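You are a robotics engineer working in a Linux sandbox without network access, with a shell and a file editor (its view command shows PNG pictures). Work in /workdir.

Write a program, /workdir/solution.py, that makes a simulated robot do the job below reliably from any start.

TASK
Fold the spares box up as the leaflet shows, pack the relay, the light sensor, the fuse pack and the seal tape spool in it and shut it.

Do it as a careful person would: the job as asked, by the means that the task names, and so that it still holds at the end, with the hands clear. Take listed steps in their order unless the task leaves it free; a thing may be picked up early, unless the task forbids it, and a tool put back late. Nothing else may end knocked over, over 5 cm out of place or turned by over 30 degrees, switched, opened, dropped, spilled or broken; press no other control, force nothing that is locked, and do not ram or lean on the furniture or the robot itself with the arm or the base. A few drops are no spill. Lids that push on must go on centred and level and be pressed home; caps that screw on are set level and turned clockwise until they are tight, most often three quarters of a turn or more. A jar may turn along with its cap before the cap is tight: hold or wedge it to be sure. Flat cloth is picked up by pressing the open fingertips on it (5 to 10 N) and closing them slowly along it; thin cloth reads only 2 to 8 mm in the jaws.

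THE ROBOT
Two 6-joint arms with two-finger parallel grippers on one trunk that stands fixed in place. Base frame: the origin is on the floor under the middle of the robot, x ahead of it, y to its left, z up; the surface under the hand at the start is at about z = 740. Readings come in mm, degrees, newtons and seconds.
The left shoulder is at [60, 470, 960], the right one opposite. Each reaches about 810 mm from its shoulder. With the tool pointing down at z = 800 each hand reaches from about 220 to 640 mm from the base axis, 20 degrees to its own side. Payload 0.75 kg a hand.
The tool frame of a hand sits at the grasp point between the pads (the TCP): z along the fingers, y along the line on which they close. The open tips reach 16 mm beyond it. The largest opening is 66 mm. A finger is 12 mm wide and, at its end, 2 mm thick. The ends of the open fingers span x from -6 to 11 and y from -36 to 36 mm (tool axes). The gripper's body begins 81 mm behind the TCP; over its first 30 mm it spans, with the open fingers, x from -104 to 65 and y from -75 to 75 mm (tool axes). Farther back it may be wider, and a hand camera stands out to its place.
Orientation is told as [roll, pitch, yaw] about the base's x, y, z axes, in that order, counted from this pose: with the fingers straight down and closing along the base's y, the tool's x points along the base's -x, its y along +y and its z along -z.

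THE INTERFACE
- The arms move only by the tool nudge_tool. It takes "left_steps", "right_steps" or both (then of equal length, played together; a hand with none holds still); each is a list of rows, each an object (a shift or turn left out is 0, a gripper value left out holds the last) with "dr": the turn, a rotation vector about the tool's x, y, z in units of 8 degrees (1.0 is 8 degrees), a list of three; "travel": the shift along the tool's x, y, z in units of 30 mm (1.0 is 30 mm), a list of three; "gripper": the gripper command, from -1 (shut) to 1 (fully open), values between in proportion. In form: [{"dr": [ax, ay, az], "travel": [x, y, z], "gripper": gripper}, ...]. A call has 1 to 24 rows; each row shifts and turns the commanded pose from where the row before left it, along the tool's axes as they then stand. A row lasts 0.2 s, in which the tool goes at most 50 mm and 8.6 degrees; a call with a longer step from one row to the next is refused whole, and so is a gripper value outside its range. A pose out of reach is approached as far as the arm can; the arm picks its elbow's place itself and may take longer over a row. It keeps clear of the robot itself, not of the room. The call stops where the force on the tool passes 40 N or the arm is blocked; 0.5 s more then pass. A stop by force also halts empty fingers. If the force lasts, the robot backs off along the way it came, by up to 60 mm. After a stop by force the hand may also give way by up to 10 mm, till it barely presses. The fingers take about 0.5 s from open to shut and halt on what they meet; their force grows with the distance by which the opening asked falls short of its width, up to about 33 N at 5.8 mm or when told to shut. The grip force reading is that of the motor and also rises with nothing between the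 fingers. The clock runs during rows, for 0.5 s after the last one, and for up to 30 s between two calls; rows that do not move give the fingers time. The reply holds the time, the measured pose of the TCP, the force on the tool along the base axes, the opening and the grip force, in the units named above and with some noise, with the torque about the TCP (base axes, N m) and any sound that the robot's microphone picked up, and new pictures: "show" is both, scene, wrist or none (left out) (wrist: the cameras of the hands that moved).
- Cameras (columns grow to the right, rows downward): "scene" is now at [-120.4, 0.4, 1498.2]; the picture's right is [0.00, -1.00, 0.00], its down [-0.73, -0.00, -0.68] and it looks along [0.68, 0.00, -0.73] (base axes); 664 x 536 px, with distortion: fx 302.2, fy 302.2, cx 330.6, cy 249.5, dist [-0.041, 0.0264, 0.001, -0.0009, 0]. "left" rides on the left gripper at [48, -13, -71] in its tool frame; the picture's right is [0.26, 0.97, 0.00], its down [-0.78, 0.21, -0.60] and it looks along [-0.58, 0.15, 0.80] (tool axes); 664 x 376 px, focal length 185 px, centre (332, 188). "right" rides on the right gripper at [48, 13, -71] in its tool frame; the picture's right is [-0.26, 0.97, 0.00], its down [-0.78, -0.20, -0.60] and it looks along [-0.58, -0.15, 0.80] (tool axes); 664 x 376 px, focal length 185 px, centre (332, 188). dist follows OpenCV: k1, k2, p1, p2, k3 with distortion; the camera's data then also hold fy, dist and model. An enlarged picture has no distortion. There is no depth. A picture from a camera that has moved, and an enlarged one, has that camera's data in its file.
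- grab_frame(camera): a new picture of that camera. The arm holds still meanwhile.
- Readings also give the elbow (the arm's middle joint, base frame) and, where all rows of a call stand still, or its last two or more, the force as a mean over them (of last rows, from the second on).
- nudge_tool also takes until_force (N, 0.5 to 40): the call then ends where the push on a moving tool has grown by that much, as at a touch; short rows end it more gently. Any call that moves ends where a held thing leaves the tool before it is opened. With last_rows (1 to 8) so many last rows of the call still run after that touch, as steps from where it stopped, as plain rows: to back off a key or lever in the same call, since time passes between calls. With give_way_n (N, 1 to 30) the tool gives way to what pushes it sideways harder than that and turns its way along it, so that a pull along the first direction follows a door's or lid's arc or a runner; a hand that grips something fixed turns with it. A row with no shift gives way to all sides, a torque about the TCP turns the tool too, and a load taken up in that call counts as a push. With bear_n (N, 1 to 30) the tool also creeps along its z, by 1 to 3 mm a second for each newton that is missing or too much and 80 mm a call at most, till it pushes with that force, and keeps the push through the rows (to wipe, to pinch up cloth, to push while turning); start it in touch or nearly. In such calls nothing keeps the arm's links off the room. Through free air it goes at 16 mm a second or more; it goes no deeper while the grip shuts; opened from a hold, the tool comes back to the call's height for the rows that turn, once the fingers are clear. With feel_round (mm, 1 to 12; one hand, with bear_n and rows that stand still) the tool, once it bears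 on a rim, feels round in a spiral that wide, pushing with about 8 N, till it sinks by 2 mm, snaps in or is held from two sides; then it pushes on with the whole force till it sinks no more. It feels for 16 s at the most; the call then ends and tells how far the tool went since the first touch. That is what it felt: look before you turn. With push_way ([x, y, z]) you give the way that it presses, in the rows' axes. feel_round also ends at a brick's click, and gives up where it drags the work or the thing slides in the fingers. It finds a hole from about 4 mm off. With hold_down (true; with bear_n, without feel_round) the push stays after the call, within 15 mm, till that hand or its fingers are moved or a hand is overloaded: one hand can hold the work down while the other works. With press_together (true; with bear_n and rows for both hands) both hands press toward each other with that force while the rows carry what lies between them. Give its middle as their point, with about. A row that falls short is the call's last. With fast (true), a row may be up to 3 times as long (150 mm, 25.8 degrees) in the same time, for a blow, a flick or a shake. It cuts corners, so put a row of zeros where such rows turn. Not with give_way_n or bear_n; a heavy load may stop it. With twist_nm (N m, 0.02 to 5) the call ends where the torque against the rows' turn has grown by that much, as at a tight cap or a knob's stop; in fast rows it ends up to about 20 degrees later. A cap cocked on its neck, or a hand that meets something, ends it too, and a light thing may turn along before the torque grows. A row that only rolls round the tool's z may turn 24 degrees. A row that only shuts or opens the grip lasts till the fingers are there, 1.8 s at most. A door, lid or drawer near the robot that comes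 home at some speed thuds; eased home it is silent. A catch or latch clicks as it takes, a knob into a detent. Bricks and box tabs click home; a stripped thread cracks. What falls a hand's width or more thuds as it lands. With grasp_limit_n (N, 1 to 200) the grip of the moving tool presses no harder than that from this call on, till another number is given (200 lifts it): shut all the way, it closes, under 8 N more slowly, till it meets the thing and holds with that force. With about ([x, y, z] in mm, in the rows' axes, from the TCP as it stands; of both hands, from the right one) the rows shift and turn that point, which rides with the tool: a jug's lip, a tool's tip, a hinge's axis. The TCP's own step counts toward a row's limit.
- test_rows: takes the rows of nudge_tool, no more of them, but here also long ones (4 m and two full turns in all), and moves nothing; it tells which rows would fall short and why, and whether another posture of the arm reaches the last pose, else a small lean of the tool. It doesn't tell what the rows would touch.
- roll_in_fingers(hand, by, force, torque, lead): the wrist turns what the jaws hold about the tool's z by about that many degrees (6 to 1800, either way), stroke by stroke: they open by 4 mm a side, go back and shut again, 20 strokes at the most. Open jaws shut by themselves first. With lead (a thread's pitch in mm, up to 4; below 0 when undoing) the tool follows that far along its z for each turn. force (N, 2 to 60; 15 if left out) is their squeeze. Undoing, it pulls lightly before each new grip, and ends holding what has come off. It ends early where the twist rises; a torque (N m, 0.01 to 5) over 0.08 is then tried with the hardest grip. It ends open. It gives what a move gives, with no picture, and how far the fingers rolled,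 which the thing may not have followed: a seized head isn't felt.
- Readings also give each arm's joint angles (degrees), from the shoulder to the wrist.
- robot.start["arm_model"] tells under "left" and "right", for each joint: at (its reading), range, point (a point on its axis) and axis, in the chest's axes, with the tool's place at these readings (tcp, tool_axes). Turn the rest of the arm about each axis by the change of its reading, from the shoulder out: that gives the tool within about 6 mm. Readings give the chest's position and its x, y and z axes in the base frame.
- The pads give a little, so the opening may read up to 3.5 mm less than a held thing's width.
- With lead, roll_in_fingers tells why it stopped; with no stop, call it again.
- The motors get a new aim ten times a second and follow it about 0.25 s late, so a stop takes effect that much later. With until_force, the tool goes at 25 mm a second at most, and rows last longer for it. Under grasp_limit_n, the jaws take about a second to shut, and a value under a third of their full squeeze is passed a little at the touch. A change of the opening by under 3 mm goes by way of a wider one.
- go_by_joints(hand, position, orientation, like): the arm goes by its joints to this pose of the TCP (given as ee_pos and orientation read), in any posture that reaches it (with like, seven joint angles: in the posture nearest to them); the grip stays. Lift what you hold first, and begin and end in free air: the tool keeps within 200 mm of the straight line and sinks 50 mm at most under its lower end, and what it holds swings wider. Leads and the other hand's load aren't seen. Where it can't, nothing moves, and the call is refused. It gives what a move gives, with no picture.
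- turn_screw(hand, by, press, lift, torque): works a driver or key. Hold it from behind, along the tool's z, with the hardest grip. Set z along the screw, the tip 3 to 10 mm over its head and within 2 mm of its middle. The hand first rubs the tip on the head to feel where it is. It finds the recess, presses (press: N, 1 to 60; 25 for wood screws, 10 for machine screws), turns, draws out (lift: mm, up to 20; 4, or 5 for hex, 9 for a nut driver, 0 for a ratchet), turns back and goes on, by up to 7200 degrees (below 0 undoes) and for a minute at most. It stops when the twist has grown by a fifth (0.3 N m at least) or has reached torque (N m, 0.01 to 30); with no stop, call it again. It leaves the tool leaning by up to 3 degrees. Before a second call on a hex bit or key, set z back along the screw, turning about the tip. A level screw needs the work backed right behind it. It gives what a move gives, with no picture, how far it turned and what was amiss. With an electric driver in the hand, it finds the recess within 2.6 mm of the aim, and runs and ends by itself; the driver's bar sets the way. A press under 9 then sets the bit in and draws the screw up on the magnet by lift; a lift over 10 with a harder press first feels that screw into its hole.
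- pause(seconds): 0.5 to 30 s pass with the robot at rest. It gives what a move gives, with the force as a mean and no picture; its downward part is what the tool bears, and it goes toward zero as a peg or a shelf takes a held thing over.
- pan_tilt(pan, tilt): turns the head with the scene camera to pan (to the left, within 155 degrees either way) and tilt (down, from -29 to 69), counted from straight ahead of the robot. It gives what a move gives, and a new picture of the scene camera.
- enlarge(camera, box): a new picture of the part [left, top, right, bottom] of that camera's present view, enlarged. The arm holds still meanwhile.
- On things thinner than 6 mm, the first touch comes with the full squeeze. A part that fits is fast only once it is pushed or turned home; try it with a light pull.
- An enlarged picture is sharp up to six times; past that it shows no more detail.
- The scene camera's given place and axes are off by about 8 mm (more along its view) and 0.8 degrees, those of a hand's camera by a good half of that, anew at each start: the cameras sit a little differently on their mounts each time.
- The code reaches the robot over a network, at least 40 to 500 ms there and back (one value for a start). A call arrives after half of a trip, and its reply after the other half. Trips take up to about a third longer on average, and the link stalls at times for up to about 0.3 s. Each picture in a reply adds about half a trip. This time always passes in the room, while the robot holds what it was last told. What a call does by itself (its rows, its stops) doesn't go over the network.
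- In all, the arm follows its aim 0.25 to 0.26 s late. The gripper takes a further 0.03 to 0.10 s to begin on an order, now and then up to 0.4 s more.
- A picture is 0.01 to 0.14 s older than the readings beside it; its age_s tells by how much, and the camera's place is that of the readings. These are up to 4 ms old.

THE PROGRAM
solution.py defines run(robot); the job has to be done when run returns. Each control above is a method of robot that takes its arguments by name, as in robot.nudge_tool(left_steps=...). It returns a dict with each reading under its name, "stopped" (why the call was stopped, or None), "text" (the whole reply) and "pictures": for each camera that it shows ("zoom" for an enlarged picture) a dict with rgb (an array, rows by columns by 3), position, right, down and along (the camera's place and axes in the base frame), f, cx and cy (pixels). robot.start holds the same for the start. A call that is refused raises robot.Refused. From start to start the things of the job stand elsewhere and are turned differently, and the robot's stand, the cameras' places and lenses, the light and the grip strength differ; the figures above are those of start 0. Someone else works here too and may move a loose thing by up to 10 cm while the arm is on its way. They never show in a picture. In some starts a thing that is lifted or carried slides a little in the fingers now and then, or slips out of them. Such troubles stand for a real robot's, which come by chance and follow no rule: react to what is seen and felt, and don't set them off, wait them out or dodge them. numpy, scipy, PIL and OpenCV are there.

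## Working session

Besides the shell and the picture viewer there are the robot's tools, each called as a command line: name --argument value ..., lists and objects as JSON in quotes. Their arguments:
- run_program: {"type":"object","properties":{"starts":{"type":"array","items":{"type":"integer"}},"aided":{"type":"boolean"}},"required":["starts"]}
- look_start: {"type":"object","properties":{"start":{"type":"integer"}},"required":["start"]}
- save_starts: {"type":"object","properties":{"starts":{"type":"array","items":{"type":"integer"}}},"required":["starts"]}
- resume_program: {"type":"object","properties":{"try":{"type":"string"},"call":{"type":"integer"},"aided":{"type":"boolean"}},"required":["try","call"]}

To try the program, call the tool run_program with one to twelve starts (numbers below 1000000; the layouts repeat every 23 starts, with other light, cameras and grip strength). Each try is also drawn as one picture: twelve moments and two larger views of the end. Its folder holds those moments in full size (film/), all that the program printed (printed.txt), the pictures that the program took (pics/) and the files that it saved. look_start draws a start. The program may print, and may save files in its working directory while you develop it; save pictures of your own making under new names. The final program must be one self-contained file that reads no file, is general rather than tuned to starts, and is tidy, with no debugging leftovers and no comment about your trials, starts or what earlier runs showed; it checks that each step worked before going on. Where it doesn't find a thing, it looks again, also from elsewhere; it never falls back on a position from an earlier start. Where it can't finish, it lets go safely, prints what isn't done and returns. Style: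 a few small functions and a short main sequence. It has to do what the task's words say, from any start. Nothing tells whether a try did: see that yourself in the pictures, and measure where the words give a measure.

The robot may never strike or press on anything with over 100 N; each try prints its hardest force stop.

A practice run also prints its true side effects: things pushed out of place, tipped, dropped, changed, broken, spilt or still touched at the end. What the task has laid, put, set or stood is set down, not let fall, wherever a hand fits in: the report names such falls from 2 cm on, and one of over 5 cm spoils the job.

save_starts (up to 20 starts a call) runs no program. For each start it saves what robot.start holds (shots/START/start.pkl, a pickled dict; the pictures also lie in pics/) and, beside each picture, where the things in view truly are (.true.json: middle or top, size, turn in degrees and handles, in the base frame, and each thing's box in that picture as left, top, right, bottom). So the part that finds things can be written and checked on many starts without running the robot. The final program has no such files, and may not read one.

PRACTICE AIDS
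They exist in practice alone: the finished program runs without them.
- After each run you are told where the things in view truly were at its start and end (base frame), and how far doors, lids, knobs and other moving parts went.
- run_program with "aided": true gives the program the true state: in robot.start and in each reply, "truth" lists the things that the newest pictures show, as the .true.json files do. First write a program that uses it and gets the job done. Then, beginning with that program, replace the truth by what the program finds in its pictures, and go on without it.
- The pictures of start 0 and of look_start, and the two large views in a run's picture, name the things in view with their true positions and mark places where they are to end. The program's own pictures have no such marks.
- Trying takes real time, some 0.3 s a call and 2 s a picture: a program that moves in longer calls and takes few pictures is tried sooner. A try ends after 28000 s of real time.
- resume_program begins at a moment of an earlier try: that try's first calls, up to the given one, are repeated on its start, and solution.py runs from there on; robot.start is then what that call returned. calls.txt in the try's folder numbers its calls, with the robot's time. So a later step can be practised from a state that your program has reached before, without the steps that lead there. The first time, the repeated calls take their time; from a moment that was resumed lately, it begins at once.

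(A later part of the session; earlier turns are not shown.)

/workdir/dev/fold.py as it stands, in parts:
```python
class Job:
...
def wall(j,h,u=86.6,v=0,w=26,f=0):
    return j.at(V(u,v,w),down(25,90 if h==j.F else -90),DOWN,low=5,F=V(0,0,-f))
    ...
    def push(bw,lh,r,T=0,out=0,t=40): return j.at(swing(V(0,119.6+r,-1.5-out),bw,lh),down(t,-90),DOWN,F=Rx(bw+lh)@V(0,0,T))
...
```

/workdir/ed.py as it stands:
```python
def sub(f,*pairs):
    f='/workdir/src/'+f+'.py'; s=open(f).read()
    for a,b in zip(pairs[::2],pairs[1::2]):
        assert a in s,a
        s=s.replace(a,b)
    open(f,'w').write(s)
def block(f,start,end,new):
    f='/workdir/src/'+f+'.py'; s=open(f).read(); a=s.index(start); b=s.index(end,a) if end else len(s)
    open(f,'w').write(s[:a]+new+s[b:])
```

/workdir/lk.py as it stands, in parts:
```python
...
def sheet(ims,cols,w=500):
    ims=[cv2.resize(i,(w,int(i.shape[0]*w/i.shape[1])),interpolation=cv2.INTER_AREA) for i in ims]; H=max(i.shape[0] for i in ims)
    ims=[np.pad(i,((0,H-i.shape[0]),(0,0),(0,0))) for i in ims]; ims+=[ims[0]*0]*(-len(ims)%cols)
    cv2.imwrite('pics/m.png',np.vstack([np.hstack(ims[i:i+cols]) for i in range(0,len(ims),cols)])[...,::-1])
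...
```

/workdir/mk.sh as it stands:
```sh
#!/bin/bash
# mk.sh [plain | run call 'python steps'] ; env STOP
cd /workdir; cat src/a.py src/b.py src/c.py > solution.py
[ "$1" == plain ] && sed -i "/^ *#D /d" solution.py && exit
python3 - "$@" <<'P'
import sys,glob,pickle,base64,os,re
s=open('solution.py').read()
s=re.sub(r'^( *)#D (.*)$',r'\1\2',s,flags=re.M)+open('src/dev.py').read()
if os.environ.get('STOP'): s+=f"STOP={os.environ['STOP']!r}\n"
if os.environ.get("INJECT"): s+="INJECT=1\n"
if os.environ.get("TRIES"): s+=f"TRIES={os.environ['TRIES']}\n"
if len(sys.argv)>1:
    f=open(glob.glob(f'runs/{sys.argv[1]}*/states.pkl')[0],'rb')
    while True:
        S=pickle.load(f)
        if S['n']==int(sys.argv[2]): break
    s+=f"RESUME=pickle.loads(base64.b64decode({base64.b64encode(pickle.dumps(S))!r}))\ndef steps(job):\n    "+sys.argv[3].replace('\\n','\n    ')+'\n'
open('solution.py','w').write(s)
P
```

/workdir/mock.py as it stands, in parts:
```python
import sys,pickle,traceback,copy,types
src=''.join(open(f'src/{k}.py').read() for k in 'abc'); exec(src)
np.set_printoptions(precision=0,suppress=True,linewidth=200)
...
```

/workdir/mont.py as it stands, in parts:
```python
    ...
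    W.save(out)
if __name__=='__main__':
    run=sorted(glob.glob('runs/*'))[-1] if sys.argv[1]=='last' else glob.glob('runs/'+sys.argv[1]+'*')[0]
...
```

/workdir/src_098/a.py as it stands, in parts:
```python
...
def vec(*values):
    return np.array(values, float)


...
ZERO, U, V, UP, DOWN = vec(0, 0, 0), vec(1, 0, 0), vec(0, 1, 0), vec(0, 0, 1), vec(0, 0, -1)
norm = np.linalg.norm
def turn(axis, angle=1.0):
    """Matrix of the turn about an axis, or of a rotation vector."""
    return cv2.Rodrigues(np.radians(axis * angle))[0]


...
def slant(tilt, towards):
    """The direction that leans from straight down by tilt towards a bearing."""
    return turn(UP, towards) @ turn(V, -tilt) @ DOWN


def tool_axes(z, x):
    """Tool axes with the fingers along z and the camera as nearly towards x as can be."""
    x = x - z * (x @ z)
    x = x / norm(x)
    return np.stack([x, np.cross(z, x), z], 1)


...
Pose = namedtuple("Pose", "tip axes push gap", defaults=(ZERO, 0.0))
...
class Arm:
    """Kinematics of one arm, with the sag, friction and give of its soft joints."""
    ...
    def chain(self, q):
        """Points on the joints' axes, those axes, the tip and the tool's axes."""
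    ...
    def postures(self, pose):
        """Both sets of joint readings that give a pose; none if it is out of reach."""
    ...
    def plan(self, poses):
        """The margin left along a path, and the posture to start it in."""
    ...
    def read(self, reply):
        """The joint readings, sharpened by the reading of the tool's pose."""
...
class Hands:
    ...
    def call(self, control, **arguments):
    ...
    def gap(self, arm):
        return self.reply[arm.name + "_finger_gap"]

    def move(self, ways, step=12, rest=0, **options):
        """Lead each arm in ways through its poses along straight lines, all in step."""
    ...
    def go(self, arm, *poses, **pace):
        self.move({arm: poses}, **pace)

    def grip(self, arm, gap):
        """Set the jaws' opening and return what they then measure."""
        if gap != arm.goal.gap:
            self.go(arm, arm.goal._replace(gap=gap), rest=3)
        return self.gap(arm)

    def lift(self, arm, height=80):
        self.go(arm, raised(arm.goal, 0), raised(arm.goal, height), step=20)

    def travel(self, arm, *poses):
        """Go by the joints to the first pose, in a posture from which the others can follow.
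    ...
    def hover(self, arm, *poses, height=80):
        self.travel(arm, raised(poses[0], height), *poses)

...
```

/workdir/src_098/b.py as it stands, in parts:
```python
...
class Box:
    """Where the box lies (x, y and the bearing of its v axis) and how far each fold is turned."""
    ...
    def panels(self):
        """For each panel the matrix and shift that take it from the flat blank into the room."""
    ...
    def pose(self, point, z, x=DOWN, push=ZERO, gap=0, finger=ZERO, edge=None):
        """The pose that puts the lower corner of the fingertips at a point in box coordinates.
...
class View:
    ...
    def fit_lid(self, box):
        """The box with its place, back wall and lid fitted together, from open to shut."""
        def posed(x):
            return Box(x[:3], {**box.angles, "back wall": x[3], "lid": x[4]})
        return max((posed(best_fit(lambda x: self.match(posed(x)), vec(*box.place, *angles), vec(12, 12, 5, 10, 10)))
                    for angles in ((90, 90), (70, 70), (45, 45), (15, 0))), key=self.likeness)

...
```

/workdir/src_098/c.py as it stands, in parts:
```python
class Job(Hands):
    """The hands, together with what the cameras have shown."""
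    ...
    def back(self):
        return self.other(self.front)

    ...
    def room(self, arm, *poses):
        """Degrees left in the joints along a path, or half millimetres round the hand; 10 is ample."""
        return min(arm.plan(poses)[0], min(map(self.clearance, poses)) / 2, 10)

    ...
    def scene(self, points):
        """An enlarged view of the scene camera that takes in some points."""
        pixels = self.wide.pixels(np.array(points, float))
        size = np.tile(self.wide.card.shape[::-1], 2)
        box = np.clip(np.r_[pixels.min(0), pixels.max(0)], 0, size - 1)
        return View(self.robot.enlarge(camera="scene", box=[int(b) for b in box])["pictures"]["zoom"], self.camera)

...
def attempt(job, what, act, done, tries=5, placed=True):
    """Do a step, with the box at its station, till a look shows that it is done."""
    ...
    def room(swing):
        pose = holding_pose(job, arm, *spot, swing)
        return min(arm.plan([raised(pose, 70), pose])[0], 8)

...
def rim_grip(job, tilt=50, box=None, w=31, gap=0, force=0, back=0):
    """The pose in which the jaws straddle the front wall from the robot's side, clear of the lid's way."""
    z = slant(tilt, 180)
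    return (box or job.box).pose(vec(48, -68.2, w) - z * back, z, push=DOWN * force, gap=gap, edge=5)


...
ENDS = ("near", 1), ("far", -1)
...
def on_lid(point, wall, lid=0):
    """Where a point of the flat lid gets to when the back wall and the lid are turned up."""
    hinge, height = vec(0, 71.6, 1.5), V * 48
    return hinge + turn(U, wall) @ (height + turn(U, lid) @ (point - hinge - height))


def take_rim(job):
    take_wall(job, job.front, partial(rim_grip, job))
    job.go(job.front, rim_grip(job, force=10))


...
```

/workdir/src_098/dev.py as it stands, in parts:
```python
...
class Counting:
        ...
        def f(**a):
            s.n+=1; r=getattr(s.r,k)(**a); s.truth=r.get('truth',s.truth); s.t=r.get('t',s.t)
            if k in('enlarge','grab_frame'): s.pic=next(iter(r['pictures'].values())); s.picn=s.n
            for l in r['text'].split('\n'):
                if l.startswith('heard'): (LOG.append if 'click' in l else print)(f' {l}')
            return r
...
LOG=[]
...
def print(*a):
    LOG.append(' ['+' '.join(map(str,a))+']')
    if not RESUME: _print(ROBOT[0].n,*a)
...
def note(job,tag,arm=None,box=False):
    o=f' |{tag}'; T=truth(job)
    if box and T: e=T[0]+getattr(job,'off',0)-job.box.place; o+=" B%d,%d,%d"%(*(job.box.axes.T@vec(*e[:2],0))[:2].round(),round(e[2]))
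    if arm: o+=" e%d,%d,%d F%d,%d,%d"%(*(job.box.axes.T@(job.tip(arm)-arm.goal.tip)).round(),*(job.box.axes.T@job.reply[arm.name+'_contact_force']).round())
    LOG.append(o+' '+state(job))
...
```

run_program --starts '[20,3]' --aided true

```text
start 20: the program ran to its end; ended at 557 s after 351 calls; force stops 0; side effects: none; picture: runs/099_start20/film.png
truly, at the start (base frame, mm): spares box middle [363.0, -19.0, 741.0], turned -146.0 degrees; relay middle [586.0, 224.0, 750.0], turned -136.0 degrees; spares box inside top [364.0, -20.0, 743.0], turned -146.0 degrees; light sensor middle [315.0, 260.0, 749.0], turned -32.0 degrees; fuse pack middle [319.0, -283.0, 749.0], turned -98.0 degrees; seal tape spool middle [363.0, -432.0, 748.0], turned -159.0 degrees; spares box right lid wing middle [385.0, -232.0, 741.0], turned to 0.0 degrees (shut 90.0, open 0.0); spares box right back ear middle [324.0, -159.0, 741.0], turned to 0.0 degrees (shut 90.0, open 0.0); spares box lid middle [466.0, -174.0, 741.0], turned to -0.0 degrees (shut 90.0, open 0.0); spares box back wall middle [416.0, -98.0, 741.0], turned to -0.0 degrees (shut 90.0, open 0.0); spares box right side middle [271.0, -80.0, 741.0], turned to 0.0 degrees (shut 90.0, open 0.0); spares box lid flap middle [514.0, -245.0, 741.0], turned to 0.0 degrees (shut 90.0, open 0.0); spares box wall top middle [295.0, 84.0, 741.0], turned to -0.0 degrees (shut 90.0, open 0.0); spares box front wall middle [310.0, 61.0, 741.0], turned to -0.0 degrees (shut 90.0, open 0.0); spares box inner wall middle [280.0, 107.0, 741.0], turned to 0.0 degrees (shut 90.0, open 0.0); spares box left front ear middle [401.0, 124.0, 741.0], turned to -0.0 degrees (shut 90.0, open 0.0)
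truly, at the end (base frame, mm): spares box middle [412.0, 22.0, 741.0], turned 178.0 degrees; relay middle [416.0, 56.0, 753.0], turned 95.0 degrees; spares box inside top [412.0, 21.0, 743.0], turned 178.0 degrees; light sensor middle [456.0, 27.0, 752.0], turned -93.0 degrees; fuse pack middle [371.0, 30.0, 752.0], turned -93.0 degrees; seal tape spool middle [414.0, -12.0, 751.0], turned -130.0 degrees; spares box lid flap middle [401.0, -250.0, 741.0], turned to 0.0 degrees (shut 90.0, open 0.0); spares box wall top middle [415.0, 91.0, 789.0], turned to 93.8 degrees (shut 90.0, open 0.0); spares box right lid wing middle [304.0, -163.0, 742.0], turned to 0.3 degrees (shut 90.0, open 0.0); spares box lid middle [404.0, -164.0, 741.0], turned to -0.0 degrees (shut 90.0, open 0.0); spares box front wall middle [415.0, 94.0, 766.0], turned to 89.4 degrees (shut 90.0, open 0.0); spares box inner wall middle [415.0, 87.0, 765.0], turned to 85.3 degrees (shut 90.0, open 0.0); spares box right back ear middle [350.0, -44.0, 766.0], turned to 87.8 degrees (shut 90.0, open 0.0); spares box left lid wing middle [504.0, -171.0, 742.0], turned to 0.2 degrees (shut 90.0, open 0.0); spares box back wall middle [408.0, -73.0, 741.0], turned to 0.0 degrees (shut 90.0, open 0.0); spares box right side middle [326.0, 26.0, 766.0], turned to 89.6 degrees (shut 90.0, open 0.0)
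truly, parts that move: spares box right lid wing turns from 90 (shut) to 0 (open) degrees: 0 at the start, 0 to 0.4 on the way, 0.3 at the end; spares box right back ear turns from 90 (shut) to 0 (open) degrees: 0 at the start, -59.7 to 162.7 on the way, 87.8 at the end; spares box lid turns from 90 (shut) to 0 (open) degrees: -0 at the start, -0.1 to 0.1 on the way, -0 at the end; spares box back wall turns from 90 (shut) to 0 (open) degrees: -0 at the start, -0.7 to 0.2 on the way, 0 at the end; spares box right side turns from 90 (shut) to 0 (open) degrees: 0 at the start, 0 to 155.1 on the way, 89.6 at the end; spares box lid flap turns from 90 (shut) to 0 (open) degrees: 0 at the start, 0 to 0 on the way, 0 at the end; spares box wall top turns from 90 (shut) to 0 (open) degrees: -0 at the start, -0 to 96.8 on the way, 93.8 at the end; spares box front wall turns from 90 (shut) to 0 (open) degrees: -0 at the start, -0 to 91.3 on the way, 89.4 at the end
351 Not done: dev stop, and the steps after it.
351 calls 556 s

start 3: the program ran to its end; ended at 669 s after 414 calls; force stops 0; side effects: none; picture: runs/099_start3/film.png
truly, at the start (base frame, mm): spares box middle [408.0, -30.0, 741.0], turned 7.0 degrees; relay middle [418.0, 323.0, 750.0], turned -177.0 degrees; spares box inside top [408.0, -28.0, 743.0], turned 7.0 degrees; light sensor middle [662.0, 258.0, 749.0], turned 22.0 degrees; fuse pack middle [433.0, -308.0, 749.0], turned 10.0 degrees; seal tape spool middle [562.0, -346.0, 748.0], turned 73.0 degrees; spares box left lid wing middle [284.0, 145.0, 741.0], turned to 0.0 degrees (shut 90.0, open 0.0); spares box lid middle [384.0, 155.0, 741.0], turned to 0.0 degrees (shut 90.0, open 0.0); spares box back wall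 middle [396.0, 65.0, 741.0], turned to -0.0 degrees (shut 90.0, open 0.0); spares box left back ear middle [286.0, 50.0, 741.0], turned to 0.0 degrees (shut 90.0, open 0.0); spares box inner wall middle [428.0, -179.0, 741.0], turned to 0.0 degrees (shut 90.0, open 0.0); spares box lid flap middle [373.0, 240.0, 741.0], turned to 0.0 degrees (shut 90.0, open 0.0); spares box wall top middle [424.0, -152.0, 741.0], turned to -0.0 degrees (shut 90.0, open 0.0); spares box front wall middle [421.0, -125.0, 741.0], turned to -0.0 degrees (shut 90.0, open 0.0); spares box right lid wing middle [483.0, 171.0, 741.0], turned to 0.0 degrees (shut 90.0, open 0.0); spares box left side middle [298.0, -44.0, 741.0], turned to 0.0 degrees (shut 90.0, open 0.0)
truly, at the end (base frame, mm): spares box middle [407.0, -11.0, 741.0], turned 0.0 degrees; relay middle [404.0, -37.0, 753.0], turned -92.0 degrees; spares box inside top [407.0, -10.0, 743.0], turned 0.0 degrees; light sensor middle [363.0, -28.0, 752.0], turned -90.0 degrees; fuse pack middle [450.0, -18.0, 752.0], turned 90.0 degrees; seal tape spool middle [399.0, 32.0, 751.0], turned 163.0 degrees; spares box wall top middle [407.0, -80.0, 789.0], turned to 91.4 degrees (shut 90.0, open 0.0); spares box lid flap middle [407.0, 261.0, 742.0], turned to 0.0 degrees (shut 90.0, open 0.0); spares box left lid wing middle [307.0, 178.0, 742.0], turned to 0.1 degrees (shut 90.0, open 0.0); spares box left front ear middle [349.0, -80.0, 766.0], turned to 89.8 degrees (shut 90.0, open 0.0); spares box lid middle [407.0, 175.0, 742.0], turned to -0.1 degrees (shut 90.0, open 0.0); spares box front wall middle [407.0, -83.0, 766.0], turned to 89.4 degrees (shut 90.0, open 0.0); spares box inner wall middle [407.0, -76.0, 766.0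], turned to 87.7 degrees (shut 90.0, open 0.0); spares box left back ear middle [347.0, 55.0, 766.0], turned to 94.2 degrees (shut 90.0, open 0.0); spares box back wall middle [407.0, 84.0, 742.0], turned to 0.1 degrees (shut 90.0, open 0.0); spares box right lid wing middle [507.0, 178.0, 742.0], turned to 0.2 degrees (shut 90.0, open 0.0)
truly, parts that move: spares box left lid wing turns from 90 (shut) to 0 (open) degrees: 0 at the start, 0 to 0.1 on the way, 0.1 at the end; spares box lid turns from 90 (shut) to 0 (open) degrees: 0 at the start, -0.2 to 0.1 on the way, -0.1 at the end; spares box back wall turns from 90 (shut) to 0 (open) degrees: -0 at the start, -0.9 to 0.5 on the way, 0.1 at the end; spares box left back ear turns from 90 (shut) to 0 (open) degrees: 0 at the start, -61.2 to 161.7 on the way, 94.2 at the end; spares box inner wall turns from 90 (shut) to 0 (open) degrees: 0 at the start, -0.2 to 108.2 on the way, 87.7 at the end; spares box lid flap turns from 90 (shut) to 0 (open) degrees: 0 at the start, 0 to 0 on the way, 0 at the end; spares box wall top turns from 90 (shut) to 0 (open) degrees: -0 at the start, -0.3 to 97.6 on the way, 91.4 at the end; spares box front wall turns from 90 (shut) to 0 (open) degrees: -0 at the start, -0.1 to 91.3 on the way, 89.4 at the end
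284 locking the front wall: not yet
324 locking the front wall: not yet
414 Not done: dev stop, and the steps after it.
414 calls 668 s
```

```bash
cd /workdir && sed -n 30,200p mock.py; cat runs/099*/log.txt
```

```text
            C,r=Bd[h]
            if (C[2:,2]-r[2:]).min()<744: s.warn(h+' table',int((C[2:,2]-r[2:]).min()))
            m=(C[:,2]-r<835)&(C[:,0]-r<200)
            if m.any(): s.warn(h+' platform',C[m][0])
            dx=0 if E0<245 else E0-205
            m=(C[:,0]+r>618+dx+(C[:,2]-740)*.25)&(abs(C[:,1]-E1+460)-r<213)&(C[:,2]-r<1040)
            if m.any(): s.warn(h+' far',C[m][0])
            for nm,lo,hi in(('cab',(440+dx,E1+90,0),(2000,2000,972)),('handle',(478+dx,E1+33,866),(900,E1+90,894))):
                d=np.linalg.norm(C-np.clip(C,lo,hi),axis=1)-r
                if d.min()<5: s.warn(nm,(int(d.min()),int(d.argmin()),[src.split(chr(10))[f.lineno-1].strip()[:30] for f in traceback.extract_stack() if f.filename=='<string>'][-4:-2]))
        d=np.linalg.norm(Bd['left'][0][:,None]-Bd['right'][0],axis=2)-Bd['left'][1][:,None]-Bd['right'][1]
        if d.min()<5: s.warn('hands',(int(d.min()),*map(int,np.unravel_index(d.argmin(),d.shape)),[f.line[:40] if f.line else src.split(chr(10))[f.lineno-1].strip()[:40] for f in traceback.extract_stack() if f.filename=='<string>'][-5:-2]))
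    def nudge_tool(s,**k):
        rows={h:k[h+'_steps'] for h in s.A if h+'_steps' in k}; s.n+=1
        for i in range(len(next(iter(rows.values())))):
            for h in rows:
                a=s.A[h]; w=rows[h][i]; p,R=s.cmd[h]; tr=vec(*w.get('travel',(0,0,0)))*30; dr=vec(*w.get('dr',(0,0,0)))*8
                if norm(tr)>50 or norm(dr)>8.6: s.warn('row',(tr,dr))
                Q=R@turn(dr); s.cmd[h]=(p-R@a.TIP+R@tr+Q@a.TIP,Q); q=a.nearest(Pose(*s.cmd[h]),s.q[h])
                if q is None: s.warn('reach',s.cmd[h][0])
                else: s.q[h]=q
                if 'gripper' in w: s.gap[h]=33*(w['gripper']+1)
            s.t+=.2; s.check()
        s.t+=.8; return s.rd()
    def go_by_joints(s,hand,position,orientation,like):
        a=s.A[hand]; R=Rotation.from_euler('xyz',orientation,degrees=True).as_matrix()@a.UPRIGHT; s.cmd[hand]=(vec(*position)+R@a.TIP,R); q0=s.q[hand]; q=a.nearest(Pose(*s.cmd[hand]),np.delete(like,2)*a.signs); s.n+=1
        Z=[a.chain(q0+(q-q0)*t)[2][2] for t in np.linspace(0,1,21)]
        if min(Z)<min(Z[0],Z[-1],815)-5: s.warn('dip',[int(z-740) for z in (Z[0],min(Z),Z[-1])])
        for t in np.linspace(0,1,9): s.q[hand]=q0+(q-q0)*t; s.check()
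        s.t+=4; return s.rd()
    def pause(s,seconds): s.t+=seconds; return s.rd()
class View:
    def __init__(s,*a): pass
    def find(s,spare,near=None): return vec(*LAY[spare.name])
misplacement=lambda *a:(0,0); Job.look=lambda s,*a:0; look_at_lid=lambda j:1; Job.overview=lambda s:View(); Job.wrist=lambda s,a:(View(),0,0); Job.press=lambda *a:0
def attempt(s,what,act,done,tries=0,placed=True):
    if placed and s.station: slide(s)
    s.robot.what=what; s.clicks=1
    try: act(); s.park()
    except Trouble as e:
        s.robot.out.append(f'[FAIL {what}: {e} {[src.split(chr(10))[t.lineno-1].strip()[:50] for t in traceback.extract_tb(e.__traceback__) if t.filename=="<string>"][:2]}]'); s.let_go(); s.park()
    for n in PANELS:
        if what.endswith(n) and 'rais' not in what: s.box.angles[n]=90
_cr=crease
def crease(job,f):
    if 0: job.robot.out.append(f'{f.panel[0]}{"F" if f.arm is job.front else "K"}{f.lean}/{f.spot[:2]}:{room_for(job,f):.0f}@{job.box.place[:2]}')
    _cr(job,f)
def calibrate(job):
    x,y,a=LAY['spares box']; job.box=Box((x,y,wrap(a+90))); job.table_edge,job.table_side=E0,E1; job.robot.what='cal'
    k=[len(list(survey(job,a))) for a in job.arms]
    if min(k)<7: job.robot.out.append(str(k))
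_cg=choose_grasp
def choose_grasp(*a):
    g=_cg(*a)
    if g[4] or g[0]<5: a[0].robot.out.append(f'{a[1].name[:4]}{g[2]},{g[4]}r{g[0]:.0f}')
    return g
_drag=drag
def drag(job,place,way):
    _drag(job,place,way); job.robot.out.append(f'drag{place[:2]}{way[:2]}')
    for k,v in LAY.items():
        if norm(vec(*v)[:2]-place[:2])<1: LAY[k]=(v[0]+way[0],v[1]+way[1],v[2])
import builtins; out=print
for N in eval(sys.argv[1]):
    LAY=pickle.load(open('lay.pkl','rb'))[N]; E0,E1=EDGES[N]
    if SIDE: LAY={k:(v[0],v[1]+SIDE-E1,v[2]) for k,v in LAY.items()}; E1=SIDE
    if FLIP: LAY={k:(v[0],2*(E1-460)-v[1],180-v[2]) for k,v in LAY.items()}
    f=Fake(); builtins.print=lambda *a:0
    run(f); out(N,E1,' '.join(dict.fromkeys(f.out)))
0 finding blank: 14/15 15/15 [364. -21.2 -56. ] off[ 1. -2.2 0. ] edge224,418
55 folding far side: |w0.5 e-1,0,-1 F-13,-3,9 |up e1,0,1 F-15,-2,-1 fs:22 ffe:-40
88 folding near side:
88 sliding box: |w-0.6 e2,1,0 F17,-6,18 fbe:-42 fs:90 |up e-5,-3,-1 F14,-1,0 ns:22 moved6 nbe:-30 nfe:-30 ns:91
130 turning in near front ear:
130 sliding box: nfe:96 ns:84
163 turning in far front ear: ffe:97
186 turning in near back ear: ffe:92 nbe:95
210 turning in far back ear: nfe:91
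233 raising front wall: moved6 fw:15
253 locking front wall: |over e-2,-2,-1 F0,3,3 fbe:97 ffe:90 fw:88 iw:48 nfe:90 ns:90 wt:90 |H e-2,-1,0 F2,3,28 |pinch8 e7,0,-6 F-1,2,0 fw:90 iw:110 wt:70 |loose8.7/6 e4,-1,-5 F-1,2,-1 heard: click, click |top e2,-3,2 F0,2,35 iw:89 wt:91 tilt1 |open e1,-3,2 F0,1,34 iw:85 wt:94 tilt2 wt?89/94 moved6
288 packing relay: take[-177.2 -217.6]g26 d8j-3
303 packing light sensor: take[ 106.5 -233.7]g29 d2j-14
319 packing fuse pack: take[ 89.6 297.3]g31 moved5 d10j-16
335 packing seal tape spool: take[ 31.8 452.7]g48 d3j-12 [Not done: dev stop, and the steps after it.]
0 finding blank: 16/16 16/16 [412.3 -33. 97.6] off[ 4.3 -3. 0.6] edge255,467
58 folding near side: |w-0.9 e1,1,-1 F14,-2,11 |up e-2,-1,2 F16,-4,0 ns:23 moved4 nbe:-32 nfe:-32 ns:92
90 folding far side:
90 sliding box: |w-2.0 e3,-3,-2 F-11,-1,7 ns:90 |up e2,-2,-5 F-14,-2,-2 fs:21 ffe:-17
133 turning in near front ear: nfe:96
156 turning in far front ear: ffe:97
179 turning in near back ear: ffe:94 nbe:95
203 turning in far back ear:
226 raising front wall: fw:14
246 locking front wall: |over e-2,-1,2 F1,0,4 fbe:96 ffe:90 fs:90 fw:87 iw:38 nfe:91 wt:92 |H e0,-2,-1 F0,2,26 |pinch22 e6,5,-2 F0,4,2 iw:71 nfe:90 wt:90 |loose19.6/6 e4,2,-1 F-1,3,1 iw:81 wt:84 |top e1,-2,2 F2,2,35 |open e1,-2,2 F0,1,32 iw:76 wt:87 tilt1 iw?52/46 moved18 fw:50 iw:46 wt:54 [locking the front wall: not yet]
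284 sliding box: ERR[-1. -0.9 -1. ] ERR[-1.9 -0.7 -0.8] |over e-2,-3,-1 F-1,0,3 fw:86 iw:70 wt:71 |H e0,0,-1 F5,2,28 |pinch17 e3,2,-4 F-4,4,0 fw:89 iw:89 wt:79 |loose16.4/7 e2,-1,-3 F-1,2,0 iw:91 |top e1,-1,3 F1,2,34 |open e1,-1,3 F0,1,33 iw:87 ERR[-2.1 0.2 -1.3] moved5 fw:50 iw:53 wt:54 [locking the front wall: not yet] ERR[-1.2 0.3 -1.1] ERR[-1.1 0.2 -1.1] |over e-3,-3,-3 F-1,3,2 fw:85 iw:76 wt:66 |H e-2,-1,-1 F0,-2,26 |pinch14 e4,1,-3 F-1,3,3 fw:89 iw:99 wt:73 |loose8.9/7 e3,0,-4 F-2,2,-1 iw:108 heard: click, click |top e2,-2,1 F1,0,34 iw:90 wt:90 |open e2,-2,1 F2,2,34 iw:88 ERR[-1.2 -0. -1.1]
351 packing relay: take[ -3.5 336.4]g26 ERR[-1.4 -0.8 -1. ] d2j-11
367 packing light sensor: take[-248.3 275.5]g29 moved5 d4j-12
383 packing fuse pack: take[ -28.2 -297.4]g31 d6j-12
398 packing seal tape spool: take[-152.7 -337.5]g47 d6j-4 [Not done: dev stop, and the steps after it.]
```

```bash
cd /workdir && grep -n "#D" src/c.py | head -40 && python3 - <<'P'
from ed import *
block('c','def rim_grip(','def take_wall','''def rim_grip(job, tilt=50, box=None, w=31, gap=0, force=0, back=0, tip=0):
    """The pose in which the jaws straddle the front wall from the robot's side, clear of the lid's way.

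    With tip, the box is tipped forwards on the foot of that wall.
    """
    z, foot, tipped = slant(tilt, 180), V * -73, turn(U, tip)
    point = foot + tipped @ (vec(48, -68.2, w) - z * back - foot)
    return (box or job.box).pose(point, tipped @ z, tipped @ DOWN, DOWN * force, gap, edge=5)


''')
P
cat >> src/dev.py <<'P'
def snap(job,tag,*arms):
    job.scene([job.box.point(u, v, w) for u in (-170, 150) for v in (-150, 320) for w in (0, 200)]); LOG.append(f' #{job.robot.n}')
    note(job,tag,arms[0] if arms else None,box=True)
    for a in arms[1:]: note(job,'',a)
def e1(job):
    arm, front = job.back, job.front
    take_rim(job); push = partial(lid_push, job.box)
    job.hover(arm, push(1, 0, 195), push(20, 0, 118), push(90, 0))
    job.go(arm, push(1, 0, 195))
    for t in 6,9,12: job.go(front, rim_grip(job, force=3, tip=t), rest=2); snap(job,f'tip{t}',front)
    job.go(arm, push(2, 0, 150))
    job.move({arm:[push(12,0,140)], front:[rim_grip(job, force=10)]}); snap(job,'under')
    job.go(arm, push(25,0,125), push(40, 0, 120, 1), push(60, 0, 118, 1), push(80, 0, 110, 1), push(90, 0, force=2)); snap(job,'up',arm)
    job.go(arm, push(90, 15, force=3)); snap(job,'up2',arm)
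    job.go(arm, push(80,0,110), push(60,0,118), push(40,0,120), push(20,0,130), push(7,0,195)); snap(job,'down')
    job.call('pause',seconds=10); snap(job,'later')
    job.grip(front,44); job.lift(front); job.lift(arm)
def once(job,f,what='x',**k): attempt(job,what,lambda:f(job),lambda:True,**k)
P
./mk.sh 099_start20 335 'pack(job,SPARES[3])\njob.station=425,10,30\nonce(job,e1)\nonce(job,lambda j:0,placed=False)'
```

```text
275:        #D if RESUME: note(job, 'held', arm, True)
278:        #D if RESUME: note(job, 'there', arm, True)
280:        #D if RESUME: note(job, 'open', arm, True)
282:        #D if RESUME: note(job, 'up', arm, True)
324:        #D note(job, f'w{fold.hinge[2]:.1f}', arm)
330:        #D note(job, 'up', arm)
514:    #D note(job, 'loose%.1f/%.0f' % (job.gap(front), job.reply[front.name + '_finger_force']), front)
518:    #D note(job, 'top', arm)
520:    #D note(job, 'open', arm)
533:        #D note(job, 'over', arm); note(job, 'H', job.back); inject(job, 0)
537:        #D note(job, 'pinch%.0f' % job.gap(arm), arm)
774:    #D note(job, 'over', arm, True)
791:    #D note(job, 'ready', arm, True)
793:    #D note(job, 'in', front, True)
795:    #D note(job, 'down', arm, True); note(job, 'F', front)
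799:    #D note(job, 'out', arm, True)
801:    #D note(job, 'shut', arm, True)
823:    #D note(job, 'home', job.front, True)
```

resume_program --try "099_start20" --call 335 --aided true

```text
start 20: the program ran to its end; ended at 613 s after 48 calls; force stops 0; side effects: none; picture: runs/100_start20/film.png
truly, at the start (base frame, mm): spares box middle [363.0, -19.0, 741.0], turned -146.0 degrees; relay middle [586.0, 224.0, 750.0], turned -136.0 degrees; spares box inside top [364.0, -20.0, 743.0], turned -146.0 degrees; light sensor middle [315.0, 260.0, 749.0], turned -32.0 degrees; fuse pack middle [319.0, -283.0, 749.0], turned -98.0 degrees; seal tape spool middle [363.0, -432.0, 748.0], turned -159.0 degrees; spares box right lid wing middle [385.0, -232.0, 741.0], turned to 0.0 degrees (shut 90.0, open 0.0); spares box right back ear middle [324.0, -159.0, 741.0], turned to 0.0 degrees (shut 90.0, open 0.0); spares box lid middle [466.0, -174.0, 741.0], turned to -0.0 degrees (shut 90.0, open 0.0); spares box back wall middle [416.0, -98.0, 741.0], turned to -0.0 degrees (shut 90.0, open 0.0); spares box right side middle [271.0, -80.0, 741.0], turned to 0.0 degrees (shut 90.0, open 0.0); spares box lid flap middle [514.0, -245.0, 741.0], turned to 0.0 degrees (shut 90.0, open 0.0); spares box wall top middle [295.0, 84.0, 741.0], turned to -0.0 degrees (shut 90.0, open 0.0); spares box front wall middle [310.0, 61.0, 741.0], turned to -0.0 degrees (shut 90.0, open 0.0); spares box inner wall middle [280.0, 107.0, 741.0], turned to 0.0 degrees (shut 90.0, open 0.0); spares box left front ear middle [401.0, 124.0, 741.0], turned to -0.0 degrees (shut 90.0, open 0.0)
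truly, at the end (base frame, mm): spares box middle [411.0, 14.0, 741.0], turned 180.0 degrees; relay middle [414.0, 51.0, 753.0], turned 99.0 degrees; spares box inside top [411.0, 12.0, 743.0], turned 180.0 degrees; light sensor middle [454.0, 25.0, 752.0], turned -91.0 degrees; fuse pack middle [369.0, 23.0, 752.0], turned -91.0 degrees; seal tape spool middle [413.0, -17.0, 751.0], turned -128.0 degrees; spares box lid flap middle [410.0, -206.0, 875.0], turned to 1.2 degrees (shut 90.0, open 0.0); spares box right lid wing middle [310.0, -147.0, 816.0], turned to 0.3 degrees (shut 90.0, open 0.0); spares box lid middle [410.0, -146.0, 814.0], turned to 13.1 degrees (shut 90.0, open 0.0); spares box left lid wing middle [510.0, -148.0, 816.0], turned to 0.2 degrees (shut 90.0, open 0.0); spares box wall top middle [412.0, 82.0, 789.0], turned to 91.5 degrees (shut 90.0, open 0.0); spares box right front ear middle [354.0, 82.0, 766.0], turned to 89.6 degrees (shut 90.0, open 0.0); spares box front wall middle [412.0, 86.0, 766.0], turned to 89.4 degrees (shut 90.0, open 0.0); spares box inner wall middle [412.0, 78.0, 766.0], turned to 87.6 degrees (shut 90.0, open 0.0); spares box right back ear middle [351.0, -55.0, 766.0], turned to 89.0 degrees (shut 90.0, open 0.0); spares box back wall middle [411.0, -78.0, 754.0], turned to 32.0 degrees (shut 90.0, open 0.0)
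truly, parts that move: spares box right lid wing turns from 90 (shut) to 0 (open) degrees: 0 at the start, 0 to 0.4 on the way, 0.3 at the end; spares box right back ear turns from 90 (shut) to 0 (open) degrees: 0 at the start, -59.7 to 162.7 on the way, 89 at the end; spares box lid turns from 90 (shut) to 0 (open) degrees: -0 at the start, -0.1 to 31.8 on the way, 13.1 at the end; spares box back wall turns from 90 (shut) to 0 (open) degrees: -0 at the start, -0.7 to 32 on the way, 32 at the end; spares box right side turns from 90 (shut) to 0 (open) degrees: 0 at the start, 0 to 155.1 on the way, 89.3 at the end; spares box lid flap turns from 90 (shut) to 0 (open) degrees: 0 at the start, 0 to 3 on the way, 1.2 at the end; spares box wall top turns from 90 (shut) to 0 (open) degrees: -0 at the start, -0 to 96.8 on the way, 91.5 at the end; spares box front wall turns from 90 (shut) to 0 (open) degrees: -0 at the start, -0 to 91.3 on the way, 89.4 at the end
335 packing seal tape spool: take[ 31.6 452.7]g48 d4j-13
351 x: ERR[-3.1 -0.5 0.7] #362 |tip6 B0,3,-3 e-1,1,2 F-1,2,2 iw:87 nbe:88 tilt5 #364 |tip9 B0,2,-2 e-1,0,2 F0,2,2 tilt8 #366 |tip12 B0,1,-2 e-1,0,2 F-1,3,3 tilt11 #369 |under B-2,-2,-1 fl:3 li:13 #371 |up B-2,-2,-1 e1,-2,3 F3,2,1 fl:1 li:32 #373 |up2 B-2,-2,-1 e2,-3,0 F1,3,0 #376 |down B-2,-1,-1 li:14 #378 |later B-3,0,-1
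383 x:
383 calls 613 s
```

```bash
cd /workdir && cat > lastp.py <<'P'
from lk import *
F=sorted(glob.glob(f'runs/{sys.argv[1]}*/pics/*_zoom.png'),key=lambda f:int(f.split('/')[-1].split('_')[0]))
ims=[]
for i in eval(sys.argv[2]):
    im=np.array(Image.open(F[i]).convert('RGB')); cv2.putText(im,F[i].split('/')[-1][:3],(5,25),0,.9,(255,0,0),2); ims.append(im)
sheet(ims,int(sys.argv[3]),int(sys.argv[4]))
P
python3 lastp.py 100 "[-8,-6,-5,-4,-3,-1]" 3 480
```

```text
(no output)
```

View /workdir/pics/m.png

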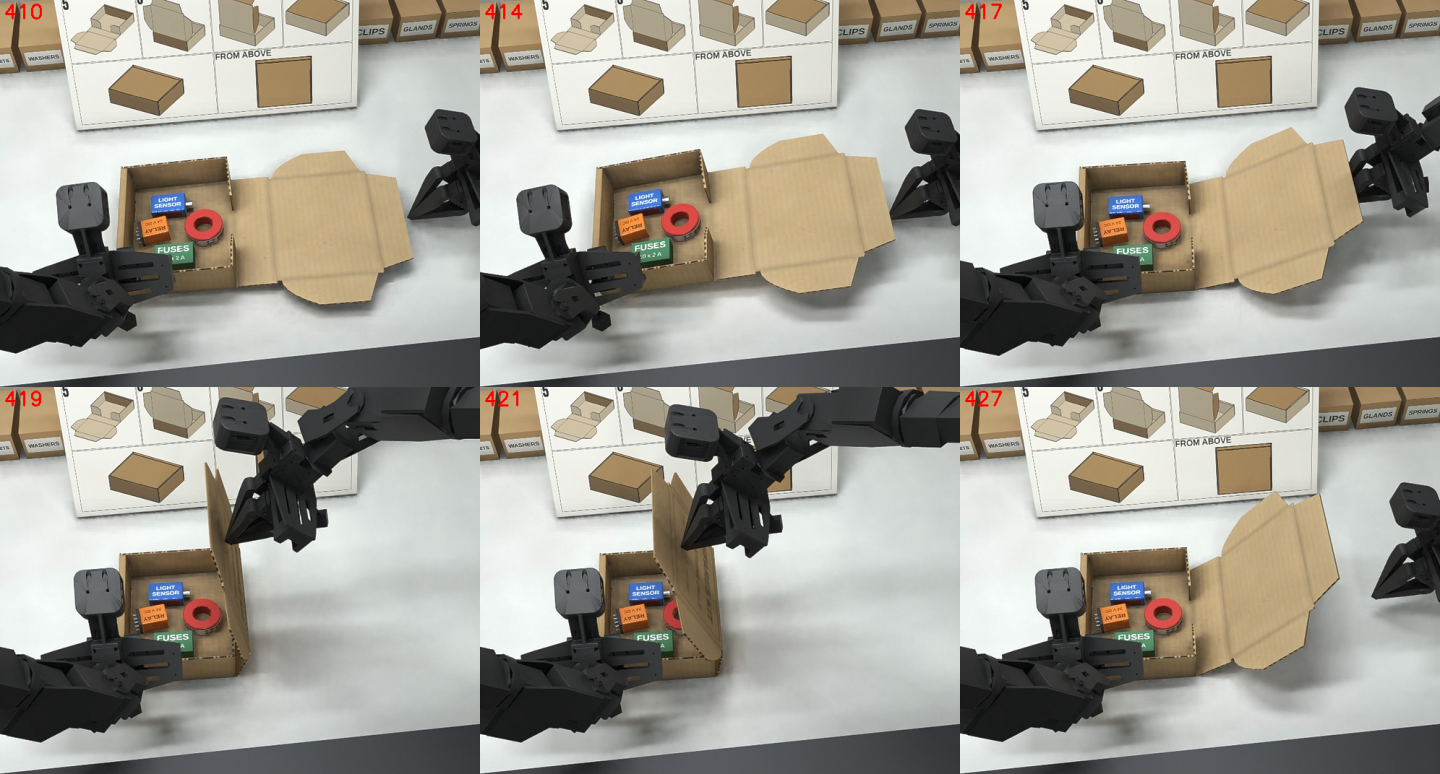

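```bash
cd /workdir && cat > rch.py <<'P'
exec(''.join(open(f'src/{k}.py').read() for k in 'abc'))
np.set_printoptions(precision=0,suppress=True,linewidth=200)
def mk(x,y,way):
    j=Job.__new__(Job); j.arms=Arm('left',1),Arm('right',-1); j.box=Box((x,y*way,-90*way)); j.table_edge=230; j.table_side=413; return j
def pinch(job,panel,point,along,camera,gap=0,**ang):
    M,s=Box(job.box.place,{**job.box.angles,**{k.replace('_',' '):v for k,v in ang.items()}}).panels()[panel]
    A=tool_axes(M@along,M@camera); return Pose(M@vec(*point)+s-A@U*5,A,ZERO,gap)
def body(a,q,gap):
    P,_,p,R=a.chain(q); g=gap/2
    S=[(5,s*(g+1),0,0) for s in(1,-1)]+[(x,s*(g+10),-51,10) for s in(1,-1) for x in(-8,14)]+[(0,y,-112,16) for y in(-59,-30,0,30,59)]+[(-83,0,-116,22),(-50,0,-135,15),(48,-13*a.side,-90,12),(0,0,-150,32),(0,0,-190,30)]
    S=np.array(S,float); C=p+S[:,:3]@R.T
    return np.r_[C,[P[3]+(P[2]-P[3])*t for t in(0,.2,.4)]],np.r_[S[:,3],35,30,30]
def apart(a,pa,b,pb):
    A=body(a,a.postures(pa)[0],pa.gap); B=body(b,b.postures(pb)[0],pb.gap)
    return (norm(A[0][:,None]-B[0],axis=2)-A[1][:,None]-B[1]).min()
if __name__=='__main__':
  for x,y in (425,10),(400,10),(425,-40),(400,-40):
   for way in 1,-1:
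    j=mk(x,y,way); o=f'{x},{y},{way} rim{j.front.plan([rim_grip(j)])[0]:.0f}'
    for end,sg in ENDS:
      for cam in 1,-1:
        for lean in 0,12:
          P=[pinch(j,end+' wing',(113*sg,210,1.5),vec(-sg*np.sin(np.radians(lean)),-np.cos(np.radians(lean)),0),U*sg*cam,back_wall=w,**{end+'_wing':a}) for w,a in[(35,0),(60,0),(85,0),(85,40),(85,80),(85,120),(85,155)]]
          r=j.back.plan(P)[0]
          o+=f' | {end[0]}c{cam}l{lean}: {r:.0f}'+(f' cl{min(map(j.clearance,P)):.0f} ap{min(apart(j.back,p,j.front,rim_grip(j)) for p in P):.0f}' if r>-80 else '')
    print(o)
P
python3 rch.py
```

```text
425,10,1 rim15 | nc1l0: -90 | nc1l12: -90 | nc-1l0: -90 | nc-1l12: -90 | fc1l0: -90 | fc1l12: -90 | fc-1l0: -90 | fc-1l12: -90
425,10,-1 rim15 | nc1l0: -90 | nc1l12: -90 | nc-1l0: -90 | nc-1l12: -90 | fc1l0: -90 | fc1l12: -90 | fc-1l0: -90 | fc-1l12: -90
400,10,1 rim15 | nc1l0: -90 | nc1l12: -90 | nc-1l0: -90 | nc-1l12: -90 | fc1l0: -90 | fc1l12: -90 | fc-1l0: -90 | fc-1l12: -90
400,10,-1 rim15 | nc1l0: -90 | nc1l12: -90 | nc-1l0: -90 | nc-1l12: -90 | fc1l0: -90 | fc1l12: -90 | fc-1l0: -90 | fc-1l12: -90
425,-40,1 rim15 | nc1l0: -90 | nc1l12: -90 | nc-1l0: -90 | nc-1l12: -90 | fc1l0: -4 cl45 ap131 | fc1l12: -90 | fc-1l0: 6 cl12 ap106 | fc-1l12: -90
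425,-40,-1 rim15 | nc1l0: -90 | nc1l12: -90 | nc-1l0: -90 | nc-1l12: -90 | fc1l0: -4 cl23 ap131 | fc1l12: -90 | fc-1l0: 6 cl19 ap106 | fc-1l12: -90
400,-40,1 rim15 | nc1l0: -90 | nc1l12: -90 | nc-1l0: -90 | nc-1l12: -90 | fc1l0: -4 cl70 ap131 | fc1l12: -90 | fc-1l0: 15 cl37 ap106 | fc-1l12: -90
400,-40,-1 rim15 | nc1l0: -90 | nc1l12: -90 | nc-1l0: -90 | nc-1l12: -90 | fc1l0: -4 cl23 ap131 | fc1l12: -90 | fc-1l0: 15 cl23 ap106 | fc-1l12: -90
```

```bash
cd /workdir && cat > r2.py <<'P'
from rch import *
for x,y,way in (400,-80,1),(400,-80,-1):
    j=mk(x,y,way); print('rim',j.front.plan([rim_grip(j)]))
    for end,sg in ENDS:
      for cam in 1,-1:
          P=[pinch(j,end+' wing',(113*sg,210,1.5),-V,U*sg*cam,back_wall=w,**{end+'_wing':a}) for w,a in[(35,0),(85,0),(85,80),(85,155)]]
          print(end,cam,*[(j.back.postures(p) or [None])[0] for p in P])
P
python3 r2.py
```

```text
rim (15, array([ -75.,   50.,   80.,   64.,   56., -116.]))
near 1 [  7.  17. 146.  84.  55. -68.] [ 51.  10. 110.   4.  56.  49.] [ 51.  15. 102.   4.  59. 129.] [  47.   17.  100.    4.   60. -160.]
near -1 [  7.  16. 148.  86.  55. 110.] [  52.    9.  112.    4.   55. -130.] [ 52.  16. 100.   4.  60. -50.] [46. 18. 98.  4. 61. 19.]
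far 1 [  4.  39.  96.  66.  64. 142.] [  33.   40.   61.    4.   76. -148.] [ 36.  39.  62.   4.  76. 135.] [37. 32. 74.  4. 70. 61.]
far -1 [  4.  40.  93.  65.  65. -36.] [32. 42. 57.  4. 78. 31.] [ 37.  41.  59.   4.  77. -44.] [  38.   31.   76.    4.   70. -119.]
rim (15, array([ 75.,  50.,  80., -64.,  56., 116.]))
near 1 [ -7.  17. 146. -84.  55.  68.] [-51.  10. 110.  -4.  56. -49.] [ -51.   15.  102.   -4.   59. -129.] [-47.  17. 100.  -4.  60. 160.]
near -1 [  -7.   16.  148.  -86.   55. -110.] [-52.   9. 112.  -4.  55. 130.] [-52.  16. 100.  -4.  60.  50.] [-46.  18.  98.  -4.  61. -19.]
far 1 [  -4.   39.   96.  -66.   64. -142.] [-33.  40.  61.  -4.  76. 148.] [ -36.   39.   62.   -4.   76. -135.] [-37.  32.  74.  -4.  70. -61.]
far -1 [ -4.  40.  93. -65.  65.  36.] [-32.  42.  57.  -4.  78. -31.] [-37.  41.  59.  -4.  77.  44.] [-38.  31.  76.  -4.  70. 119.]
```

```bash
cd /workdir && cat > r2.py <<'P'
from rch import *
def rep(j,P):
    r=j.back.plan(P)[0]
    return f'{r:.0f}'+(f'c{min(map(j.clearance,P)):.0f}a{min(apart(j.back,p,j.front,rim_grip(j)) for p in P):.0f}' if r>-80 else '')
def bk(p,d): return p._replace(tip=p.tip-p.axes[:,2]*d)
for x,y in (400,-80),(400,-40),(400,0),(425,-40),(425,0):
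  for way in 1,-1:
    j=mk(x,y,way); o=f'{x},{y},{way} rim{j.room(j.front,rim_grip(j)):.0f}'
    for end,sg in ENDS:
      for cam in 1,-1:
        o+=f' |{end[0]}{cam}:'
        for sl in 40,55,70:
          P=[pinch(j,end+' wing',(107*sg,212,1.5),vec(-.5*sg,-.866,0),U*sg*cam,back_wall=40+(sl-40)*a/150,**{end+'_wing':a}) for a in range(0,151,25)]
          o+=' '+rep(j,[bk(P[0],50)]+P)
    for cam in 1,-1:
        o+=f' |F{cam}:'
        for sl in 15,30:
          P=[pinch(j,'flap',(-15,265,1.5),-V,U*cam,back_wall=40+(sl-40)*a/135,flap=a) for a in range(0,136,15)]
          o+=' '+rep(j,[bk(P[0],50)]+P)
    print(o.replace('-90','x'))
P
python3 r2.py
```

```text
400,-80,1 rim10 |n1: -1c31a162 -38c31a146 -7c31a123 |n-1: -12c25a154 -54c25a125 -37c25a87 |f1: 5c41a211 5c41a181 5c41a135 |f-1: -7c8a174 8c9a139 8c9a97 |F1: 15c114a97 12c116a71 |F-1: x x
400,-80,-1 rim10 |n1: -1c-15a162 -38c-15a146 -7c-15a123 |n-1: -12c-11a154 -54c-11a125 -37c-11a87 |f1: 5c-15a211 5c-15a181 5c-15a135 |f-1: -7c-11a174 8c-11a139 8c-11a97 |F1: 15c-81a97 12c-81a71 |F-1: x x
400,-40,1 rim10 |n1: -32c31a162 -54c31a146 x |n-1: -60c25a154 -76c25a125 x |f1: 2c32a211 2c32a181 2c32a135 |f-1: -5c-8a174 6c-8a139 6c-8a97 |F1: 14c114a97 6c116a71 |F-1: x x
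400,-40,-1 rim10 |n1: -32c25a162 -54c25a146 x |n-1: -60c25a154 -76c25a125 x |f1: 2c25a211 2c25a181 2c25a135 |f-1: -5c29a174 6c29a139 6c22a97 |F1: 14c-41a97 6c-41a71 |F-1: x x
400,0,1 rim10 |n1: -54c31a162 x x |n-1: -77c25a154 x x |f1: -2c12a211 -2c12a181 -2c12a135 |f-1: -4c-20a174 3c-20a139 3c-20a97 |F1: 8c114a97 -3c116a71 |F-1: x x
400,0,-1 rim10 |n1: -54c31a162 x x |n-1: -77c25a154 x x |f1: -2c52a211 -2c53a181 -2c54a135 |f-1: -4c8a174 3c9a139 3c9a97 |F1: 8c-1a97 -3c-1a71 |F-1: x x
425,-40,1 rim10 |n1: -10c33a162 -49c33a146 -24c33a123 |n-1: -23c28a154 -7c28a125 -59c28a87 |f1: x x x |f-1: x x x |F1: 11c89a97 2c91a71 |F-1: x x
425,-40,-1 rim10 |n1: -10c25a162 -49c25a146 -24c25a123 |n-1: -23c28a154 -7c28a125 -59c28a87 |f1: x x x |f-1: x x x |F1: 11c-41a97 2c-41a71 |F-1: x x
425,0,1 rim10 |n1: -42c33a162 -42c33a146 x |n-1: -6c28a154 -70c28a125 x |f1: x x x |f-1: x x x |F1: 4c89a97 -13c91a71 |F-1: x x
425,0,-1 rim10 |n1: -42c33a162 -42c33a146 x |n-1: -6c28a154 -70c28a125 x |f1: x x x |f-1: x x x |F1: 4c-1a97 -13c-1a71 |F-1: x x
```

```bash
cd /workdir && cat >> src/dev.py <<'P'
def see_lid(job):
    view = job.scene([job.box.point(u, v, w) for u in (-170, 150) for v in (-150, 320) for w in (0, 180)])
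    job.box = view.fit_lid(job.box); LOG.append(f" lid{job.box.angles['back wall']:.0f},{job.box.angles['lid']:.0f}"); note(job,'',box=True)
def e2(job):
    see_lid(job); arm=job.front; a=job.box.angles
    def p(s,w=3,f=0): return job.box.pose(on_lid(vec(0,150,w),a['back wall']*s,a['lid']*s),slant(42,90),push=DOWN*f)
    job.hover(arm,p(1,10),p(0)); job.go(arm,p(1,10),p(.5)); snap(job,'half',arm); job.go(arm,p(0),p(0,f=15),step=5); snap(job,'flat',arm)
    job.call('pause',seconds=20); snap(job,'flat',arm); job.lift(arm); snap(job,'up')
def pinch(job,panel,point,along,camera,gap=0,back=0,**ang):
    M,s=Box(job.box.place,{**job.box.angles,**{k.replace('_',' '):v for k,v in ang.items()}}).panels()[panel]
    A=tool_axes(M@along,M@camera); return Pose(M@(vec(*point)-along*back)+s-A@U*5,A,ZERO,gap)
def e3(job,end='far',sg=-1,cam=1,lean=20,top=150,up=10):
    see_lid(job); take_rim(job); arm=job.back; w=job.box.angles['back wall']
    def p(a,**k): return pinch(job,end+' wing',(108*sg,210,1.5),turn(UP,-sg*lean)@-V,U*sg*cam,back_wall=w+up*a/150,**{end+'_wing':a},**k)
    job.travel(arm,p(0,back=70,gap=40),*map(p,range(0,top+1,15))); job.go(arm,p(0,gap=40)); snap(job,'at',arm)
    LOG.append(f' g{job.grip(arm,0)}')
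    for A in (15,30,45,60),(75,90,105,120),(135,top): job.go(arm,*map(p,A),rest=2); snap(job,f'a{A[-1]} g{job.gap(arm)}',arm)
    job.call('pause',seconds=8); job.go(arm,p(135),p(120),p(105),p(90)); job.grip(arm,24); job.go(arm,p(90,gap=24,back=70)); snap(job,'off')
    job.grip(job.front,44); job.lift(job.front)
P
./mk.sh 100_start20 383 'job.station=415,150,20\nonce(job,lambda j:see_lid(j),placed=False)\nonce(job,e2)'
```

```text
(no output)
```

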